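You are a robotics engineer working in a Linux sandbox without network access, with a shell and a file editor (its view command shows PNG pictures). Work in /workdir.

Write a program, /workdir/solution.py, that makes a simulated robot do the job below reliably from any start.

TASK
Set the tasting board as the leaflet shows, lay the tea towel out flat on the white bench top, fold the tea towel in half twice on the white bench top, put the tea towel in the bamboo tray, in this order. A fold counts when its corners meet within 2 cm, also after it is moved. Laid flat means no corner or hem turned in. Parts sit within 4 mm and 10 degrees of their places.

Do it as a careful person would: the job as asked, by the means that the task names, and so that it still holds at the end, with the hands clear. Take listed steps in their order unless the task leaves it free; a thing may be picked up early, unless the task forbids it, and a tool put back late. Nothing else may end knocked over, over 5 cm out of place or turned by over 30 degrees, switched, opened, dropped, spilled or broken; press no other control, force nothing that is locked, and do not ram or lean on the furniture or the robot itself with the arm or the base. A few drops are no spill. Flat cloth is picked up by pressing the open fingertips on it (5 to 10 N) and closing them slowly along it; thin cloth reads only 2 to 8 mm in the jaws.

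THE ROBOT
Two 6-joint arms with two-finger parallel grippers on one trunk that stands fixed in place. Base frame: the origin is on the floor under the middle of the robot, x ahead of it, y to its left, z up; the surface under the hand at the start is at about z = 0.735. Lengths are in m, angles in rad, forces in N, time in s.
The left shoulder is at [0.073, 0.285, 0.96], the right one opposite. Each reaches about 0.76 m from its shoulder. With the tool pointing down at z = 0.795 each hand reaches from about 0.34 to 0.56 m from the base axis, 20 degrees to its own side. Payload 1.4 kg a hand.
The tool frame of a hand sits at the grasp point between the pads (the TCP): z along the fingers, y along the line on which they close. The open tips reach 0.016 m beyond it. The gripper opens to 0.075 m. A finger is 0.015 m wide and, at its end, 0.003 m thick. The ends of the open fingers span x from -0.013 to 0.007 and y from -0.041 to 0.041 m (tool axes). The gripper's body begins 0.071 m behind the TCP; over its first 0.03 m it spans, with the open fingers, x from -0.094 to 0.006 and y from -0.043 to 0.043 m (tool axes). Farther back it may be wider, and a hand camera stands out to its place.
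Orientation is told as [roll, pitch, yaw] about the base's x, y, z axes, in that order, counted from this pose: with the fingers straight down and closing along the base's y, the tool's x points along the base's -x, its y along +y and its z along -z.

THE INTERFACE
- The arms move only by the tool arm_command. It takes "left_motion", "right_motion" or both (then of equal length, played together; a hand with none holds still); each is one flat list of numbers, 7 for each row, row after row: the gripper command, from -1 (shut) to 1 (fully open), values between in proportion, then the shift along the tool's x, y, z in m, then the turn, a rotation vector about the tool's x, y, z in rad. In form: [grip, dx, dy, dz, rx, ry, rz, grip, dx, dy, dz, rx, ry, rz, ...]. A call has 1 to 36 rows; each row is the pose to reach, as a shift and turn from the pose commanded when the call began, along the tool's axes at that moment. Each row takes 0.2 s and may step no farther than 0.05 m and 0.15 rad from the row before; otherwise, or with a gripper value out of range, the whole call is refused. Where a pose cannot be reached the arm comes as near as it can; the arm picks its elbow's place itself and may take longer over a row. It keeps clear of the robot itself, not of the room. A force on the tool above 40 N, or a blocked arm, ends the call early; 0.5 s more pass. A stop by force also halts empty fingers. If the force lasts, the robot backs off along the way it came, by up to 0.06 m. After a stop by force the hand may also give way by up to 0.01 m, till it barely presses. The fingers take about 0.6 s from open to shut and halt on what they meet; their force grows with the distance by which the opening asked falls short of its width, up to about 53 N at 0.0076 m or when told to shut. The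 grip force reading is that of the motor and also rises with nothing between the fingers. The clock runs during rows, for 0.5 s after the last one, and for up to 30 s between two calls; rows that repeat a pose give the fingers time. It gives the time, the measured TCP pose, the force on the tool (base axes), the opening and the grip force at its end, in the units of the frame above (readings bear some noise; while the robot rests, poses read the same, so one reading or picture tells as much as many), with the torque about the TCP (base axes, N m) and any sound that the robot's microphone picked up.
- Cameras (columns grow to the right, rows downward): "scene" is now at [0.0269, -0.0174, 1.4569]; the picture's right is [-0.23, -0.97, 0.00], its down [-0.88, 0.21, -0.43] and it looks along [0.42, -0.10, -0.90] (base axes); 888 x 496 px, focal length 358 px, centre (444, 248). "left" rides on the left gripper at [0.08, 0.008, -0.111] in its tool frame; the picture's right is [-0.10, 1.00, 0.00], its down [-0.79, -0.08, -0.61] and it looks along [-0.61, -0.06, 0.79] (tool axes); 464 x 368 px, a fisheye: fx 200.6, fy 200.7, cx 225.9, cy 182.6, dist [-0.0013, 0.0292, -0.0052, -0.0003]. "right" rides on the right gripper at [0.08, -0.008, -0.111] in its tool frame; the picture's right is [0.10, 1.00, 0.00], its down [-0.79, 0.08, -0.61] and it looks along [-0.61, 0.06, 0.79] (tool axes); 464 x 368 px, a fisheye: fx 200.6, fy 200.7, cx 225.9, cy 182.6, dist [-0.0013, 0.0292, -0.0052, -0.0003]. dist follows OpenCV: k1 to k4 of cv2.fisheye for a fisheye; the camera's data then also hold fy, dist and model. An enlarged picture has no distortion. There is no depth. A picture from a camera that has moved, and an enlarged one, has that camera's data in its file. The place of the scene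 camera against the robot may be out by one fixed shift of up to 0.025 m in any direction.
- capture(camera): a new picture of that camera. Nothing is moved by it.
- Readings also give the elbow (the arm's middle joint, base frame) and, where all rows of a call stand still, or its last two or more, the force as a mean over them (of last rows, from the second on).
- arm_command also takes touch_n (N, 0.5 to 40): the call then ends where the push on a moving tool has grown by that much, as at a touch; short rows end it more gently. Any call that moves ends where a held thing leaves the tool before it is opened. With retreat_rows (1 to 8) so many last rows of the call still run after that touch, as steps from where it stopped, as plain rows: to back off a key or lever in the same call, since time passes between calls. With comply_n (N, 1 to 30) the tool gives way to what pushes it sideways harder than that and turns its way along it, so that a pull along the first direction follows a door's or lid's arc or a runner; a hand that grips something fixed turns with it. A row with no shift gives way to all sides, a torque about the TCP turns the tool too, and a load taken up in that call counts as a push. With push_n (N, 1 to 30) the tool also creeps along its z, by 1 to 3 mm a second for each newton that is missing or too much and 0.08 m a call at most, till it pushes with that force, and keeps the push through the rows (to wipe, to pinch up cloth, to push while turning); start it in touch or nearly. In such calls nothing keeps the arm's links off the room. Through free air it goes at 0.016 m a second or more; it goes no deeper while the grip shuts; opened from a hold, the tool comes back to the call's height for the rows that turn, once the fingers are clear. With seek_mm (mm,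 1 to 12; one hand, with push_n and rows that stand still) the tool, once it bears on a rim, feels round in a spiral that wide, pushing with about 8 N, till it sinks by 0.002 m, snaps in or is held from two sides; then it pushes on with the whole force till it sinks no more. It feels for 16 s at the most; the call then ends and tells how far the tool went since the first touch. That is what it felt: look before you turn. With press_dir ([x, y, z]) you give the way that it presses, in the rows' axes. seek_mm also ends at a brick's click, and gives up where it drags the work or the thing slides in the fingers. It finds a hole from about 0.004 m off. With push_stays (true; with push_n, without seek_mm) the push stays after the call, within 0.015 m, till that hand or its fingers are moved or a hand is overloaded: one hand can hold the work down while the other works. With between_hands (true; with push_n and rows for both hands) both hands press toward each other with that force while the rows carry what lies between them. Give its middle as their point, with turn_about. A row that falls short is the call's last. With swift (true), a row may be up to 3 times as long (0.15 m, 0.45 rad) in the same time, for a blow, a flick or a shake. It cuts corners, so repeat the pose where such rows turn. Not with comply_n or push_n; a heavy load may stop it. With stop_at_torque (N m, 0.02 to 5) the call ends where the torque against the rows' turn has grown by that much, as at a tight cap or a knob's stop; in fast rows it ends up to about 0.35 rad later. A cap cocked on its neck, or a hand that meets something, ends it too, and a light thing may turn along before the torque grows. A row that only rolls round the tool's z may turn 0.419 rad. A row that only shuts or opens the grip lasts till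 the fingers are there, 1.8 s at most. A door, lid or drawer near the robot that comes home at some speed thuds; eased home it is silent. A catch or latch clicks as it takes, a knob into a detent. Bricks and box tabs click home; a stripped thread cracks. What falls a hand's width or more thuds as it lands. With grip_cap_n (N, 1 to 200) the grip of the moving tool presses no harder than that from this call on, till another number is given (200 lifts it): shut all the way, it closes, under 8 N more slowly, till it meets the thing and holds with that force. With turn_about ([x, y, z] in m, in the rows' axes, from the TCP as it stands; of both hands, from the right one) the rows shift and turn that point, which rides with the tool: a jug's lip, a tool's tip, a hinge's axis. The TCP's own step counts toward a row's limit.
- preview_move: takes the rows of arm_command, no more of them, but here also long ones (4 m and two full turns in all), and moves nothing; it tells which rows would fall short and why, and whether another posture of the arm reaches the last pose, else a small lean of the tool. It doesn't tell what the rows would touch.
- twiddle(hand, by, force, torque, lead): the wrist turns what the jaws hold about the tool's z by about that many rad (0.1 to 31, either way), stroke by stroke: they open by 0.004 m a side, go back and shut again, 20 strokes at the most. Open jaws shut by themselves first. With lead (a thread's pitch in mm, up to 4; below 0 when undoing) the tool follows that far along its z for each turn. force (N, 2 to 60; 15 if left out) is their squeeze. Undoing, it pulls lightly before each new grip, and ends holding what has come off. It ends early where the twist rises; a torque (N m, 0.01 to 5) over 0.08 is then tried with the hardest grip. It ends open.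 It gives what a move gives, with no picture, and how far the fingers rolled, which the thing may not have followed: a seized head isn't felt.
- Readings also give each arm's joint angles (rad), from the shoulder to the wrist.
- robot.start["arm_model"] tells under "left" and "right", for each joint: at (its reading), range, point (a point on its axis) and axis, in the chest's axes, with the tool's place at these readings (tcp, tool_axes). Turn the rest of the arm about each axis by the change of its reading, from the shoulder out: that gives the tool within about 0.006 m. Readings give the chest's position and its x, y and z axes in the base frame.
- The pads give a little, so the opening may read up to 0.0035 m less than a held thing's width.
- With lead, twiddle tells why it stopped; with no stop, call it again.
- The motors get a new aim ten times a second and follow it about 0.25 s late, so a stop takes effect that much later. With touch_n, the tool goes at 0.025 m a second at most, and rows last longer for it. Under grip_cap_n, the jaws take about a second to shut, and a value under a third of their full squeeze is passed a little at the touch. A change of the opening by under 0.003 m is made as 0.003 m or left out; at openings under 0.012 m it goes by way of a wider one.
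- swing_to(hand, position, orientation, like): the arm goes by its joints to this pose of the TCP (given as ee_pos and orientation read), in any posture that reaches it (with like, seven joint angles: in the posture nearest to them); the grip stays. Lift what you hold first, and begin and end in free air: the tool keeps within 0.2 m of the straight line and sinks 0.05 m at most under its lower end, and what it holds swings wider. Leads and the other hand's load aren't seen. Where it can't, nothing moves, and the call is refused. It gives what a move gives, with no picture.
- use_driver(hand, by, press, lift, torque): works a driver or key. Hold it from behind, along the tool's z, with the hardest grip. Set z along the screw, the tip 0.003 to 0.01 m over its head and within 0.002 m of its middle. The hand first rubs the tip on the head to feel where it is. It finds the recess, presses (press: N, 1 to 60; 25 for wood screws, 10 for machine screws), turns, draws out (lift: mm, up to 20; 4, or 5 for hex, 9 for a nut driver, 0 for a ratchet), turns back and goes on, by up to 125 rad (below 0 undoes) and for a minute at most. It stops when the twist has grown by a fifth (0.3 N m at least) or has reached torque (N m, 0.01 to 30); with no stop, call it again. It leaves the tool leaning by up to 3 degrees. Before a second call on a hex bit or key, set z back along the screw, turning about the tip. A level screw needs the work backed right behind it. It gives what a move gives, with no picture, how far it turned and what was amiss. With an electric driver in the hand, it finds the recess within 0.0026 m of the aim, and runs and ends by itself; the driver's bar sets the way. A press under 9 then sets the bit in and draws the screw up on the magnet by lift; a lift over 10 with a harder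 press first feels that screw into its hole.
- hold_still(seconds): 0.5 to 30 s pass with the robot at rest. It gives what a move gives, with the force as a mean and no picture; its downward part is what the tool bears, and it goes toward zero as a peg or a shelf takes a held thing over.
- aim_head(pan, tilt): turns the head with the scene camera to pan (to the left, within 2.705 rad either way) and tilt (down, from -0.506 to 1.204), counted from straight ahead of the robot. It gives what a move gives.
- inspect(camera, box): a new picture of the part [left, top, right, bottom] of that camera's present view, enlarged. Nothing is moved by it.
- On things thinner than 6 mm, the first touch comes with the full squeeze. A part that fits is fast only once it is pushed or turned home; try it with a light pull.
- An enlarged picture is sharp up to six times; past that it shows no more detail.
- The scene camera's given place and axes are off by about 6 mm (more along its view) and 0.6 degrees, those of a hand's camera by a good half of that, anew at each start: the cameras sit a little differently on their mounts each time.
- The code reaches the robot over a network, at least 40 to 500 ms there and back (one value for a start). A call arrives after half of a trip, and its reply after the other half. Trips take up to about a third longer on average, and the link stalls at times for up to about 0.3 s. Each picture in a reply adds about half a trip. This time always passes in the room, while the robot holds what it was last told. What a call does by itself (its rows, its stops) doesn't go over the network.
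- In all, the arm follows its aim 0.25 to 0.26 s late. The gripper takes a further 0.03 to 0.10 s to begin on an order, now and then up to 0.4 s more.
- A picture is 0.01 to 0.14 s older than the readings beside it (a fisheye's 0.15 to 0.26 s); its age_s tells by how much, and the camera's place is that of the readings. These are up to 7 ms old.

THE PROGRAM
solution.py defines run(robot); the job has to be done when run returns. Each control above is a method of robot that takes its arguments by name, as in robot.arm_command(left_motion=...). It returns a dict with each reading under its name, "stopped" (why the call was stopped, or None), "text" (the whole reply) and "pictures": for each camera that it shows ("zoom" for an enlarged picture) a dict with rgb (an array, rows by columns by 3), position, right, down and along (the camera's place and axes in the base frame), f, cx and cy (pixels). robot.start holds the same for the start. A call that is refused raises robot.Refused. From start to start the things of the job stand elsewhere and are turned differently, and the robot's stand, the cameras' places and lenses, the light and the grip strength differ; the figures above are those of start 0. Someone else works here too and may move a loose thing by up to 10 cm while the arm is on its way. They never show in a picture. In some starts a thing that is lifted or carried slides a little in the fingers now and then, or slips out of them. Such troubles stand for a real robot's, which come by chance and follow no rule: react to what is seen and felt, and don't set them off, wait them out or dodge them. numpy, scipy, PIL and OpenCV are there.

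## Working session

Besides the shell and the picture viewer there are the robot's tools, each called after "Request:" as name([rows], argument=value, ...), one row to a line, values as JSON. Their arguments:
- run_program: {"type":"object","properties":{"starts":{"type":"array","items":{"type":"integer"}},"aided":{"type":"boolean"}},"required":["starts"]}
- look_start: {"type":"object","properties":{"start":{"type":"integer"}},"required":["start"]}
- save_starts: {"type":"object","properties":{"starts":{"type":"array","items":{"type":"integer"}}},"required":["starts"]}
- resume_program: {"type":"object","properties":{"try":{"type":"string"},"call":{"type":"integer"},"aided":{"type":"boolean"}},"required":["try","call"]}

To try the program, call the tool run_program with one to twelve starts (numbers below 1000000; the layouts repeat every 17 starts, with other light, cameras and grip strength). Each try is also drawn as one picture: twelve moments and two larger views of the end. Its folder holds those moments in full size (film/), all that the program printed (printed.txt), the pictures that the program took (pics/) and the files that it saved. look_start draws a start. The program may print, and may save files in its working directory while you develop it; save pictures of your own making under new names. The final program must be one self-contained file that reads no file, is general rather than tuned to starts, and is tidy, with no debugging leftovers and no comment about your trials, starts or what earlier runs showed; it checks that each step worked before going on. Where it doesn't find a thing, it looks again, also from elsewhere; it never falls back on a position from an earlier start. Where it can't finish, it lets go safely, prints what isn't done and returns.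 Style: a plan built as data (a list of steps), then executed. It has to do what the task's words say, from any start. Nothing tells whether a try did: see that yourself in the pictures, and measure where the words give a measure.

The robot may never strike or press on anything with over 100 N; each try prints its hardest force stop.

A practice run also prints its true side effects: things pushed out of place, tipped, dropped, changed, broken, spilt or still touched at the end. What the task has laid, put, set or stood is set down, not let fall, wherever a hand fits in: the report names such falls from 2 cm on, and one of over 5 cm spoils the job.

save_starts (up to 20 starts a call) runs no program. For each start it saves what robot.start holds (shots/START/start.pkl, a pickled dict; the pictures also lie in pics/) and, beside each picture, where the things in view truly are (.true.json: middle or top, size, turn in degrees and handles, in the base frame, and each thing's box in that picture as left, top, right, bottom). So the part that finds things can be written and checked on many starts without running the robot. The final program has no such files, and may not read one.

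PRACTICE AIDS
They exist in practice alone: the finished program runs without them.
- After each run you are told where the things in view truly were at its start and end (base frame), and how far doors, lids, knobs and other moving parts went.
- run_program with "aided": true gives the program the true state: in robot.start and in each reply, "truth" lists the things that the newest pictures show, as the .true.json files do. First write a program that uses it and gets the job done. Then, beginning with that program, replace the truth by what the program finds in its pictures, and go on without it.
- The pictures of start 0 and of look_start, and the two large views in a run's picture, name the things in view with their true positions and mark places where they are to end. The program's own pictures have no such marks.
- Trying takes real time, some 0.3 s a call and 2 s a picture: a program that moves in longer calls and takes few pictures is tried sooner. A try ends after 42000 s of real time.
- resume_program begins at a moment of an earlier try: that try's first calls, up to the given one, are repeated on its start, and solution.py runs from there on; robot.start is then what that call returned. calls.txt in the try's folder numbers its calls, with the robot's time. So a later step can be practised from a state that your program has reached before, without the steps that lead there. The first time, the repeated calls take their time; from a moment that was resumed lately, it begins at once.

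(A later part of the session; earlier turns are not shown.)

```bash
cd /workdir; cat src/h_cloth.py dev/mockbot.py
```

```text
# ---------------------------------------------------------------- seeing the towel

TOWEL_SIDE = 0.292
SQUARE = np.array([[-1, -1], [1, -1], [1, 1], [-1, 1]])  # near right, far right, far left, near left

# Where the towel falls short of lying flat: the point that it should reach, the way out to there, by how much it falls
# short of its square, and at a corner how much of its tip is missing.
Gap = namedtuple("Gap", "point way size cut")
# A point of the towel's outline, the directions of its two legs, and how much it looks like a corner of the hem.
Corner = namedtuple("Corner", "point back ahead trust index")


def cloth_points(view, bench):
    """The places on the bench that the towel covers in a picture by the scene camera."""
    chart = Chart(WORK_MIDDLE, 0.75, 0.004)
    mask = (chart.draw(view, is_cloth(view)) > 0.5) & (beyond_edge(bench, BENCH_HALF, chart.points) < 0.02)
    found = blobs(closed(opened(mask, 1), 3), 0.003 / chart.cell ** 2)
    if not found:
        raise Trouble("the tea towel isn't in view")
    return chart.points[found[0]]


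def fit_line(points):
    """The middle of points, the direction of their line from the first to the last, and their spread about it."""
    middle = points.mean(0)
    _, spread, axes = np.linalg.svd(points - middle, full_matrices=False)
    return middle, axes[0] * np.sign(axes[0] @ (points[-1] - points[0])), spread[1] / math.sqrt(len(points))


def cross(a, b):
    return a[..., 0] * b[..., 1] - a[..., 1] * b[..., 0]


class Cloth:
    """The towel in an enlarged picture, drawn from above. line: its outline, counterclockwise, 1 mm a step."""

    def __init__(self, view, points, z=BENCH_Z + 0.001):
        low, high = points.min(0), points.max(0)
        self.chart = chart = Chart((low + high) / 2, (high - low).max() / 2 + 0.04, 0.001, z)
        teal = chart.draw(view, np.maximum(view.teal, 0))
        self.mask = ndimage.binary_fill_holes(blobs(teal > 0.4 * np.median(teal[opened(teal > 0.05, 2)]), 100)[0])
        self.eye = view.pose.p
        self.shade = np.log(chart.draw(view, view.light) + 0.02)
        self.depth = ndimage.distance_transform_edt(self.mask).astype(np.float32) * chart.cell
        self.area = self.mask.sum() * chart.cell ** 2
        self.middle = chart.points[self.mask].mean(0)[:2]
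        line = ndimage.gaussian_filter1d(chart.place(outline(self.mask)), 1.2, axis=0, mode="wrap")
        if cv2.contourArea(line.astype(np.float32), True) < 0:
            line = line[::-1]
        run = np.concatenate([[0], np.cumsum(norm(np.roll(line, -1, 0) - line))])
        steps = np.arange(0, run[-1], 0.001)
        self.line = np.stack([np.interp(steps, run[:-1], column, period=run[-1]) for column in line.T], 1)

    def inset(self, point, depth):
        """The nearest place to a point that lies so far inside the outline."""
        places = self.chart.points[np.abs(self.depth - depth) < self.chart.cell][:, :2]
        return places[np.argmin(norm(places - point))]

    def core(self, depth):
        """The middle, or the nearest place to it that lies so far inside the outline."""
        return self.middle if self.depth_at(self.middle) > depth else self.inset(self.middle, min(depth, 0.9 * self.depth.max()))

    def depth_at(self, points):
        return self.chart.read(self.depth, points)

    def edge_toward(self, point, way):
        """Where the outline is met, going this way from a point inside it."""
        points = point + np.outer(np.arange(0, TOWEL_SIDE, 0.0005), way)
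        return points[np.argmax(self.depth_at(points) < 0.0005)]

    def stretch(self, first, last):
        """The outline's points from one index to another."""
        return self.line[np.arange(first, last, 1 if last > first else -1) % len(self.line)]

    def corners(self):
        """The points where the outline turns sharply outward."""
        back, ahead = (unit(np.roll(self.line, k, 0) - self.line) for k in (10, -10))
        angles = np.arctan2(cross(ahead, back), np.sum(ahead * back, 1)) % (2 * np.pi)
        sharpest = (angles == ndimage.minimum_filter1d(angles, 25, mode="wrap")) & (angles < 2.5)
        return [max((self.corner_at(index, *legs) for legs in itertools.permutations((30, 30, 12), 2)), key=lambda c: c.trust)
                for index in np.flatnonzero(sharpest)]

    def corner_at(self, index, behind, before):
        """A hem's corner is square and sharp, has straight legs and lies flat, so that it is evenly lit."""
        a, back, bent_a = fit_line(self.stretch(index - 3, index - behind))
        b, ahead, bent_b = fit_line(self.stretch(index + 3, index + before))
        tip = self.line[index]
        angle = math.atan2(cross(ahead, back), ahead @ back)
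        meeting = a + back * cross(b - a, ahead) / cross(back, ahead) if 0.3 < angle < 2.6 else tip + 0.01
        wedge = np.linspace(0.25e-3, 1e-3, 8)
        shade = self.chart.read(self.shade, tip + wedge[:, None, None] * behind * back + wedge[:, None] * before * ahead)
        flaws = np.array([(angle - np.pi / 2) / 0.2, (bent_a + bent_b) / 0.0014, norm(meeting - tip) / 0.003,
                          shade.std() / 0.06, float(behind != before)])
        return Corner(meeting if norm(meeting - tip) < 0.004 else tip, back, ahead, 1 / (1 + flaws @ flaws / 2), index)

    def bow(self, a, b):
        """How far the outline from one corner on to another strays from the straight line between them."""
        points = self.stretch(a.index, a.index + (b.index - a.index) % len(self.line))
        return np.abs(cross(points - a.point, unit(b.point - a.point))).max()

    def edge_near(self, point, reach):
        """The outline round a point, with that point as its origin."""
        along = lifted(unit(np.roll(self.line, -3, 0) - np.roll(self.line, 3, 0)), 0.0)
        edge = Edge(lifted(self.line - point[:2], 0.0), along, np.cross(along, UP), "teal", 0.03)
        return part_of(edge, (norm(edge.points) < reach) & (np.arange(len(along)) % 3 == 0))

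    def box(self):
        """The smallest rectangle round the outline: its corners, counterclockwise."""
        corners = cv2.boxPoints(cv2.minAreaRect(self.line.astype(np.float32))).astype(float)
        return corners if cv2.contourArea(corners.astype(np.float32), True) > 0 else corners[::-1]

    def quad(self):
        """The corners, counterclockwise, where the lines along the outline's four sides meet."""
        box, lines = self.box(), []
        for a, b in zip(box, np.roll(box, -1, 0)):
            share, inset = (self.line - a) @ (b - a) / norm(b - a) ** 2, cross(unit(b - a), self.line - a)
            points = self.line[(np.abs(share - 0.5) < 0.38) & (inset < 0.03)].astype(np.float32)
            fit = cv2.fitLine(points, cv2.DIST_L1, 0, 1e-5, 1e-4)[:, 0] if len(points) > 20 else [*unit(b - a), *a]
            lines.append(np.reshape(fit, (2, 2)).astype(float))
        return np.array([p + u * cross(q - p, v) / cross(u, v) for (u, p), (v, q) in zip(np.roll(lines, 1, 0), lines)])

    def square(self, yaw, turned_in=None):
        """The corners that the towel would have if it lay flat, in the order of SQUARE for a heading near yaw.

        turned_in is the number of a side whose hem is known to be turned in."""
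        points, box = self.line[::5], self.box()
        yaw += wrap(4 * (bearing(box[1] - box[0]) - yaw)) / 4

        def corners(values):
            turn, shear = yaw + 5 * values[2], 3 * values[3]
            return values[:2] + TOWEL_SIDE / 2 * SQUARE @ [heading(turn + shear), heading(turn + np.pi / 2 - shear)]

        def cost(values):
            outside = -insets(corners(values), points)
            touch = np.exp(-(outside.max(0) / 0.004) ** 2) * (outside.argmax(0) != turned_in)
            return (np.clip(outside.max(0) / 0.004 - 0.5, 0, 3) ** 2 - touch).mean() + (values[3] / 0.05) ** 2

        starts = [np.append(box[np.argmax(box @ offset)] - offset, [0, 0]) for offset in corners(np.zeros(4))]
        fits = [minimize(cost, start, method="Nelder-Mead", options={
            "initial_simplex": start + 0.005 * np.eye(5, 4), "xatol": 2e-4, "fatol": 1e-3}) for start in starts]
        return corners(min(fits, key=lambda fit: fit.fun).x)

    def gaps(self, square):
        """The gaps at the four corners of a square, then at three stretches of each of its sides."""
        gaps, sides = [], unit(np.roll(square, -1, 0) - square)
        for point, before, after in zip(square, np.roll(sides, 1, 0), sides):
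            nearest, axes = self.line[np.argmin(norm(self.line - point))], np.array([before, -after])
            tip = np.linalg.solve(axes, (self.line[norm(self.line - nearest) < 0.03] @ axes.T).max(0))
            way = unit(tip - nearest + 0.012 * unit(before - after))
            gaps.append(Gap(tip, way, self.shortfalls([point])[0], self.misses([tip])[0]))
        for middle, side in zip(middles_of(square), sides):
            for point in middle + np.outer([-0.075, 0.0, 0.075], side):
                size = np.median(self.shortfalls(point + np.outer(np.linspace(-0.04, 0.04, 9), side)))
                gaps.append(Gap(point, -across(side), size, 0.0))
        return gaps

    def tip_height(self, corner, view):
        """How far a corner's tip stands off the bench, by where a picture from elsewhere shows it."""
        places, eyes = self.chart.points[..., :2], np.array([self.eye, view.pose.p])
        near = norm(places - corner) < 0.05
        seen = [places[mask & near] for mask in (self.mask, opened(self.chart.draw(view, is_cloth(view)) > 0.5, 1))]
        if min(map(len, seen)) < 300:
            return 0.0
        tips = np.array([each[np.argmax(each @ (corner - self.middle))] for each in seen])
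        parallax = np.subtract(*(tips - eyes[:, :2]) / (eyes[:, 2:] - BENCH_Z))
        return np.subtract(*tips) @ parallax / max(parallax @ parallax, 0.3)

    def shortfalls(self, points):
        """How far points lie outside the outline."""
        return self.misses(points) * (self.depth_at(np.asarray(points)) < 0.0005)

    def misses(self, points):
        """How far points lie from the outline."""
        return norm(np.asarray(points)[:, None] - self.line).min(1)


def sides_of(polygon):
    return norm(np.roll(polygon, -1, 0) - polygon)


def middles_of(polygon):
    return (polygon + np.roll(polygon, -1, 0)) / 2


def insets(polygon, points):
    """How far points lie inside each side of a counterclockwise polygon."""
    return cross(unit(np.roll(polygon, -1, 0) - polygon)[:, None], points - polygon[:, None])
class Robot:
    class Refused(Exception): pass
    def __init__(s,st):
        s.start={k:v for k,v in st.items() if k!='pictures'}; s.st=dict(s.start); s.worst=9; s.rows=0; s.gap=1; s.room=None; s.clear=1
        s.P={h:Rig(s).reading(h) for h in SIDES}
    def preview_move(s,**k): return dict(text='')
    def hold_still(s,**k): return dict(s.st,stopped=None,text='')
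    def arm_command(s,**k):
        rows={}; where=[f.name for f in __import__('traceback').extract_stack() if f.name not in('move','play','call','_c','arm_command','trial','<module>','push_on','haul')][-2:]
        for h in SIDES:
            if h+'_motion' not in k: continue
            R=np.reshape(k[h+'_motion'],(-1,7)); assert len(R)<=36; P0=s.P[h]; last=P0; rows[h]=[]
            for r in R:
                P=P0@Pose(r[1:4],rot(r[4:])); m=3 if k.get('swift') else 1; assert norm(P.p-last.p)<0.0501*m and norm(rotvec(last.R.T@P.R))<0.1501*m; last=P; A=P; P=P.shifted(UP*max(BENCH_Z+0.001-tips_of(P)[2],0)); rows[h].append(A)
                w=min(slack(h,P),body_gap(h,A)/0.015)
                if w<s.worst: s.worst=w; s.swhere=(h[0],P.p.round(2).tolist(),*where)
                if s.room:
                    B=hand_balls(max((r[0]+1)/2*.075,0.002)); g=s.room.gap(P,B)
                    if g<s.clear: s.clear=g; s.where=(h[0],P.p.round(2).tolist(),int(np.argmin([Room([b]).gap(P,B) for b in s.room.blocks])),*where)
            s.P[h]=A; s.st[h+'_ee_pos']=P.p; s.st[h+'_orientation']=Rotation.from_matrix(P.R@TOOL_DOWN).as_euler('xyz'); s.st[h+'_gripper_width']=max((r[0]+1)/2*.075,0.004)
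            s.st[h+"_contact_force"]=[0,0,0]; s.st[h+'_joint angles']=np.insert(joints_for(h,P),2,0)
        s.rows+=len(R)
        if k.get('swift') and 0: h='left'; print('swift',[round(float(norm(b.p-a.p)),3) for a,b in zip(rows[h],rows[h][1:])],[round(float(P.R[2,2]),2) for P in rows[h]])
        for i in range(0,len(R),2):
            g=arms_gap({h:rows[h][i] if h in rows else s.P[h] for h in SIDES},hand_balls(0.02))
            if g<s.gap: s.gap=g; s.gwhere=where+[np.round([rows[h][i].p if h in rows else s.P[h].p for h in SIDES],2).tolist(),[round((rows[h][i] if h in rows else s.P[h]).R[2,2],2) for h in SIDES]]
        return dict(s.st,stopped=None,text='')
def synth(poly):
    mid=np.mean(poly,0); pic=dict(position=[*mid,1.5],right=[0,-1,0],down=[-1,0,0],along=[0,0,-1],f=900,cx=300,cy=300,rgb=np.full((600,600,3),200,np.uint8))
    v=View(pic,np.full(3,200.)); cv2.fillPoly(pic['rgb'],[np.round(v.project(lifted(poly,BENCH_Z))).astype(np.int32)],(70,140,138)); return Cloth(View(pic,np.full(3,200.)),lifted(poly,BENCH_Z))
def setup(s):
    st=pickle.load(open(f'/workdir/shots/{s}/start.pkl','rb')); rb=Robot(st); job=Job(rb)
    T={t['name']:t for t in json.load(open(glob.glob(f'/workdir/shots/{s}/pics/*scene*.true.json')[0]))['things']}
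    b=T['white bench top']; job.bench=upright(b['top'],np.radians(b['yaw']+90)); b=T['tasting board']; job.board=upright(at(b['centre'],BOARD_Z),np.radians(b['yaw']))
    job.tray=upright(at(job.bench([-0.16,0.335,0]),BENCH_Z),job.bench.yaw); job.placed={x.name:x.place for x in SEATS}
    job.leaflet=find_leaflet(View(st['pictures']['scene']),job.bench,job.board) if s!=14 else None; job.offsets={h:[np.zeros(3)] for h in SIDES}; job.survey=job.park; job.hand_view=lambda h:None
    rb.room=Room(job.blocks(tray_open=True)); return rb,job
lib.sight_cloth=lib.sight_close=lambda *a:None
def trial(name,rb,f,*a):
    rb.worst,rb.gap,rb.clear,rb.rows=9,1,1,0; t=time.time()
    try: f(*a); r=''
    except Trouble as x: r=str(x)
    bad=[f'slack {rb.worst:.2f} {rb.swhere}']*int(rb.worst<-0.1) if rb.worst<9 else []
    if rb.clear<0.002: bad.append(f'clear {rb.clear*1e3:.0f} {rb.where}')
    if rb.gap<0: bad.append(f'gap {rb.gap*1e3:.0f} {rb.gwhere}')
    print(name+('['+' '.join(bad+[r]).replace("'",'')+']' if bad or r else ''),end=' ')
_hang=lib.hang_up
def _h(job,c,p):
    t,a=_hang(job,c,p); return t,0.25
lib.hang_up=_h
```

```bash
cd /workdir; cat src/b_arm.py
```

```text
# ---------------------------------------------------------------- the arms

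SIDES = {"left": 1.0, "right": -1.0}
OTHER = {"left": "right", "right": "left"}
JOINT_LOW = np.array([-2.583, -1.536, 0.035, -1.536, 0.035, -2.059])
JOINT_HIGH = np.array([3.019, 2.059, 3.054, 1.536, 3.107, 2.059])
JOINT_STIFFNESS = np.array([80.0, 80.0, 80.0, 10.0, 10.0, 10.0])
JOINT_DRAG = np.array([0.004, 0.013, 0.011, 0.007, 0.006, 0.006])  # how far friction holds a joint back
UPPER_ARM, FOREARM, FOREARM_BEND = 0.264, math.hypot(0.06, 0.245), math.atan2(0.06, 0.245)
FULL_OPENING, TIP = 0.075, 0.016
FALLS_SHORT = re.compile(r"(left|right) hand out of reach.*?row (\d+).*?short by ([\d.]+) m(?: and ([\d.]+) rad)?")
# Balls (x, y, z, radius) in the tool's axes that the robot keeps off its own body.
HULL = np.array([[0.083, 0, -0.135, 0.019], [-0.011, 0.039, -0.045, 0.03], [-0.011, -0.039, -0.045, 0.03],
                 [-0.07, 0.017, -0.079, 0.05], [-0.07, -0.017, -0.079, 0.05], [-0.044, 0, -0.168, 0.059]])


def shoulder(hand):
    return np.array([0.06, 0.3 * SIDES[hand], 0.96])


def joints_for(hand, pose):
    """The elbow-up joint angles for a pose of the tool; out of reach, those of the stretched arm."""
    side, x, z = SIDES[hand], pose.R[:, 0], pose.R[:, 2]
    wrist = pose.p - 0.1664 * z - 0.044 * x - shoulder(hand)
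    swing = bearing(wrist)
    c, s = math.cos(swing), math.sin(swing)
    pitch = math.atan2(z[0] * c + z[1] * s, z[2]) % (2 * math.pi)
    out = wrist[0] * c + wrist[1] * s - 0.074 * math.sin(pitch) - 0.02
    up = wrist[2] - 0.074 * math.cos(pitch)
    cosine = (out * out + up * up - UPPER_ARM ** 2 - FOREARM ** 2) / (2 * UPPER_ARM * FOREARM)
    bend = math.acos(min(max(cosine, -1), 1))
    lift = math.atan2(out, up) - math.atan2(FOREARM * math.sin(bend), UPPER_ARM + FOREARM * math.cos(bend))
    elbow = bend + FOREARM_BEND
    axis = np.array([c * math.cos(pitch), s * math.cos(pitch), -math.sin(pitch)])
    return np.array([-side * swing, lift, elbow, wrap(pitch - lift - elbow),
                     math.acos(min(max(side * (z[0] * s - z[1] * c), -1), 1)),
                     side * math.atan2(axis @ pose.R[:, 1], axis @ x)])


def slack(hand, pose):
    """How easily an arm takes a pose: 0 at the end of its reach or of a joint's range, 1 and more with ease."""
    q = joints_for(hand, pose)
    spare = (UPPER_ARM + FOREARM) * (1 - math.cos((q[2] - FOREARM_BEND) / 2))
    return min((q - JOINT_LOW).min() / 0.2, (JOINT_HIGH - q).min() / 0.2, (spare - 0.004) / 0.03)


def body_gap(hand, pose):
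    """How far a hand is from where the robot would stop it short of its base or the arm's mount."""
    points = pose(HULL[:, :3])
    outside = np.abs(points - [0, 0, 0.5]) - [0.16, 0.43, 0.372]
    base = norm(np.maximum(outside, 0)) + np.minimum(outside.max(-1), 0)
    mount = np.hypot(norm((points - shoulder(hand))[:, :2]), np.maximum(points[:, 2] - 1.0, 0)) - 0.059
    return (np.minimum(base, mount) - HULL[:, 3]).min()


def arm_at(hand, q):
    """The tool's pose, the joints' places and the joints' axes at these angles."""
    s = SIDES[hand]
    points = np.array([[0.06, 0.3 * s, 0.92], [0.08, 0.3 * s, 0.96], [0.08, 0.3 * s, 1.224], [0.02, 0.3 * s, 1.469],
                       [0.02, 0.3 * s, 1.543], [0.02, 0.3 * s, 1.543], [0.064, 0.1336 * s, 1.543]])
    axes = np.array([[0, 0, -s], [0, 1, 0], [0, 1, 0], [0, 1, 0], [-s, 0, 0], [0, 1, 0]])
    R = np.array([[1, 0, 0], [0, 0, -s], [0, s, 0]])
    for j in range(6):
        turn = rot(axes[j] * q[j])
        points[j + 1:] = (points[j + 1:] - points[j]) @ turn.T + points[j]
        axes[j + 1:] = axes[j + 1:] @ turn.T
        R = turn @ R
    return Pose(points[6], R), points[:6], axes


def wrist_axes(hand, pose):
    """The directions about which the wrist's three joints turn the tool."""
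    z = pose.R[:, 2]
    pitch = at(across(heading(bearing(pose([-0.044, 0, -0.1664]) - shoulder(hand)))), 0)
    return np.array([pitch, unit(np.cross(pitch, z)), z])


def wind_up(hand, q, force):
    """The joints' extra lead that makes the tool press with this force."""
    tool, points, axes = arm_at(hand, q)
    return np.cross(axes, tool.p - points) @ force / JOINT_STIFFNESS


def rows_between(a, b, pace, turn):
    return max(1, math.ceil(norm(b.p - a.p) / pace), math.ceil(norm(rotvec(a.R.T @ b.R)) / turn))


class Stopped(Trouble):
    """The robot ended a move early."""


class Rig:
    """The robot, with moves that make up for the friction in its soft joints and for its readings' errors.

    Poses are as the scene camera has the room; readings and aims are as the robot has them."""

    def __init__(self, robot):
        self.robot = robot
        self.state = dict(robot.start)
        self.aim = {hand: self.reading(hand) for hand in SIDES}
        self.opening = {hand: self.width(hand) for hand in SIDES}
        self.drag = {hand: np.zeros(6) for hand in SIDES}
        self.offset = {hand: np.zeros(3) for hand in SIDES}
        self.twist = {hand: np.zeros(3) for hand in SIDES}
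        self.friction = {hand: JOINT_DRAG for hand in SIDES}
        self.unsure = set()  # the hands whose aims the robot may have changed
        self.camera_shift = {camera: np.zeros(3) for camera in ("scene", *SIDES)}

    def call(self, tool, **arguments):
        try:
            reply = getattr(self.robot, tool)(**arguments)
        except self.robot.Refused as refusal:
            raise Trouble(f"{tool} was refused: {refusal}") from None
        self.state.update(reply)
        return reply

    def reading(self, hand):
        turn = Rotation.from_euler("xyz", self.state[hand + "_orientation"]).as_matrix()
        return Pose(np.array(self.state[hand + "_ee_pos"], float), turn @ TOOL_DOWN)

    def wrist_error(self, hand, reading):
        return rot(self.twist[hand] @ wrist_axes(hand, reading))

    def pose(self, hand):
        reading = self.reading(hand)
        return Pose(reading.p + self.offset[hand], self.wrist_error(hand, reading) @ reading.R)

    def as_read(self, hand, pose):
        reading = pose
        for _ in range(2):
            reading = Pose(pose.p - self.offset[hand], self.wrist_error(hand, reading).T @ pose.R)
        return reading

    def slack(self, hand, pose):
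        pose = self.as_read(hand, pose)
        return min(slack(hand, pose), (body_gap(hand, pose) - 0.012) / 0.015)

    def gap(self, poses, balls):
        """The room that the arms leave each other in these poses, truly and as the robot has them."""
        return min(arms_gap(poses, balls), arms_gap({hand: self.as_read(hand, poses[hand]) for hand in SIDES}, balls))

    def can_go(self, routes):
        """Whether the robot would take the hands through these poses together."""
        legs, motions = max(map(len, routes.values())), {}
        for hand, way in routes.items():
            poses = [way[min(leg, len(way) - 1)] for leg in np.unique(np.linspace(0, legs - 1, 36).round().astype(int))]
            turn, rows = np.zeros(3), []
            for step in (self.aim[hand].inverse() @ self.as_read(hand, pose) for pose in poses):
                short = rotvec(step.R)
                turn = min(short, short - 2 * np.pi * unit(short), key=lambda each: norm(each - turn))
                rows += [0.0, *step.p, *turn]
            motions[hand + "_motion"] = floats(rows)
        try:
            text = self.robot.preview_move(**motions)["text"]
            dbg("PREVIEW", text[:300] if "fall short" in text else "ok")
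            return "fall short" not in text
        except self.robot.Refused:
            return True

    def width(self, hand):
        return self.state[hand + "_gripper_width"]

    def elbow_up(self, hand):
        """Whether the arm stands in the posture that the moves here reckon with."""
        angles = np.delete(self.state[hand + "_joint angles"], 2)
        return np.abs(angles - joints_for(hand, self.reading(hand))).max() < 0.15

    def lead(self, hand):
        return joints_for(hand, self.aim[hand]) - joints_for(hand, self.reading(hand))

    def view(self, camera, picture, white=None):
        view = View(picture, white, self.camera_shift[camera])
        if camera in SIDES:
            view.pose = self.pose(camera) @ self.reading(camera).inverse() @ view.pose
        return view

    def look(self, camera):
        if camera in SIDES:
            self.call("hold_still", seconds=0.5)
        return self.view(camera, self.call("capture", camera=camera)["pictures"][camera])

    def zoom(self, camera, view, points):
        reply = self.call("inspect", camera=camera, box=view.box_round(points))
        return self.view(camera, reply["pictures"]["zoom"], view.white)

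    def shift_camera(self, camera, views, by):
        """Corrects a camera's given place, for these views and from now on."""
        self.camera_shift[camera] = self.camera_shift[camera] + views[0].pose.R.T @ by
        for view in views:
            view.pose = view.pose.shifted(by)

    def register(self, hand, views, seen, known):
        """Corrects a hand's pose and its camera's views so that a thing seen by it is where it is known to be."""
        change = known @ seen.inverse()
        tool, reading = change @ self.pose(hand), self.reading(hand)
        self.offset[hand] = tool.p - reading.p
        self.twist[hand] = np.linalg.solve(wrist_axes(hand, reading).T, rotvec(tool.R @ reading.R.T))
        for view in views:
            view.pose = change @ view.pose

    def swing(self, hand, pose):
        pose = self.as_read(hand, pose)
        angles = Rotation.from_matrix(pose.R @ TOOL_DOWN).as_euler("xyz")
        like = np.insert(joints_for(hand, pose), 2, 0.0)
        reply = self.call("swing_to", hand=hand, position=floats(pose.p), orientation=floats(angles), like=floats(like))
        self.aim[hand] = self.reading(hand) if reply["stopped"] else pose
        self.drag[hand] = np.clip(self.lead(hand), -JOINT_DRAG, JOINT_DRAG)
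        if reply["stopped"]:
            raise Stopped(reply["stopped"])
        self.unsure.discard(hand)

    def play(self, rows, **options):
        """Sends rows of (aim, opening) to one hand or both; goes on past a row that the robot misses by a little."""
        shortfalls = 0
        while any(rows.values()):
            motions = {}
            for hand in rows:
                steps = [(self.aim[hand].inverse() @ aim, opening) for aim, opening in rows[hand][:36]]
                motions[hand + "_motion"] = floats(
                    v for step, opening in steps
                    for v in (np.clip(2 * opening / FULL_OPENING - 1, -1, 1), *step.p, *rotvec(step.R)))
            reply = self.call("arm_command", **motions, **options)
            short = {hand: (int(row), float(by), float(angle or 0)) for hand, row, by, angle in FALLS_SHORT.findall(reply["text"])}
            count, shortfalls = min([len(steps)] + [row for row, _, _ in short.values()]), shortfalls + bool(short)
            failure = reply["stopped"] or next((f"the {hand} hand's way is out of reach" for hand, (_, by, angle) in short.items()
                                                if by > 0.012 or angle > 0.12 or shortfalls > 8), None)
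            for hand in rows:
                before = rows[hand][count - 2][0] if count > 1 else self.aim[hand]
                aim, self.opening[hand] = rows[hand][count - 1]
                if hand in short:
                    aim = aim.toward(before, min(short[hand][1] / max(norm(aim.p - before.p), 1e-4), 1.0))
                self.aim[hand] = self.reading(hand) if failure else aim
            if failure or short:
                self.unsure.update(rows)
            if failure:
                raise Stopped(failure)
            rows = self.spaced({hand: each[count:] for hand, each in rows.items()}, options.get("swift", False))

    def move(self, routes, opening=None, pace=0.03, turn=0.11, press=0.0, then_press=0.0):
        """Takes hands from where they are through poses; they may press down all the way, or at its end.

        The pace, in m a row, may be given for each leg."""
        legs = range(max(map(len, routes.values())))
        paces = np.broadcast_to(pace, len(legs))
        routes = {hand: [self.reading(hand)] + [self.as_read(hand, way[min(leg, len(way) - 1)]) for leg in legs]
                  for hand, way in routes.items()}
        counts = [max(rows_between(*way[leg:leg + 2], paces[leg], turn) for way in routes.values()) for leg in legs]
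        rows = {}
        for hand, way in routes.items():
            poses = [way[leg].toward(way[leg + 1], (k + 1) / counts[leg]) for leg in legs for k in range(counts[leg])]
            q, drag, aims = joints_for(hand, way[0]), self.drag[hand], []
            for pose in poses:
                last, q = q, joints_for(hand, pose)
                drag = np.clip(drag + 8 * (q - last), -JOINT_DRAG, JOINT_DRAG)
                aims.append(self.ahead(hand, pose, drag + wind_up(hand, q, -press * UP) if press else drag))
            if then_press:
                aims.append(self.ahead(hand, poses[-1], drag + wind_up(hand, q, -then_press * UP)))
            self.drag[hand] = drag
            goal = self.opening[hand] if opening is None else opening
            rows[hand] = list(zip(aims, np.linspace(self.opening[hand], goal, len(aims) + 1)[1:]))
        swift = bool(paces.max() > 0.05)
        self.play(self.spaced(rows, swift), **({"swift": True} if swift else {}))

    @staticmethod
    def ahead(hand, pose, lead):
        """The aim that lies ahead of a pose by these joint angles."""
        q = joints_for(hand, pose)
        return arm_at(hand, q + lead)[0] @ (arm_at(hand, q)[0].inverse() @ pose)

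    def spaced(self, rows, swift=False):
        """The rows, with more put in where a step would be too long."""
        result, last = {hand: [] for hand in rows}, {hand: self.aim[hand] for hand in rows}
        longest = np.array([0.049, 0.148]) * (3 if swift else 1)
        for row in zip(*rows.values()):
            count = max(rows_between(last[hand], aim, *longest) for hand, (aim, _) in zip(rows, row))
            for hand, (aim, opening) in zip(rows, row):
                result[hand] += [(last[hand].toward(aim, (k + 1) / count), opening) for k in range(count)]
                last[hand] = aim
        return result

    def settle(self, hand, pose, sink=False, press=0.0):
        """Backs a hand off and brings it down onto a pose close by; with sink, it only goes on down, and may press.

        Each joint turns the same way every time, so that its friction and play repeat."""
        pose = self.as_read(hand, pose)
        rise = joints_for(hand, pose.shifted(0.007 * UP)) - joints_for(hand, pose)
        way = np.where(rise < -1e-5, -1.0, 1.0)
        lead, back = -way * self.friction[hand], rise + 0.006 * way
        if sink:
            aims = [self.ahead(hand, self.reading(hand).toward(pose, share), lead) for share in (0.25, 0.5, 0.75, 1)]
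            if press:
                aims.append(self.ahead(hand, pose, lead + wind_up(hand, joints_for(hand, pose), -press * UP)))
        else:
            leads = [back + 1.5 * way * JOINT_DRAG] * 2 + [lead + share * back for share in (1, 0.6, 0.3, 0)]
            aims = [self.ahead(hand, pose, each) for each in leads]
        self.play(self.spaced({hand: [(aim, self.opening[hand]) for aim in aims]}))
        self.drag[hand] = -way * JOINT_DRAG
        if not sink:
            felt = np.clip(-way * self.lead(hand), -0.03, 0.045)
            self.friction[hand] = 0.35 * self.friction[hand] + 0.65 * felt

    def grip(self, hands, opening, rows=1, **options):
        self.play({hand: [(self.aim[hand], w) for w in np.linspace(self.opening[hand], opening, rows + 1)[1:]]
                   for hand in hands}, **options)
```

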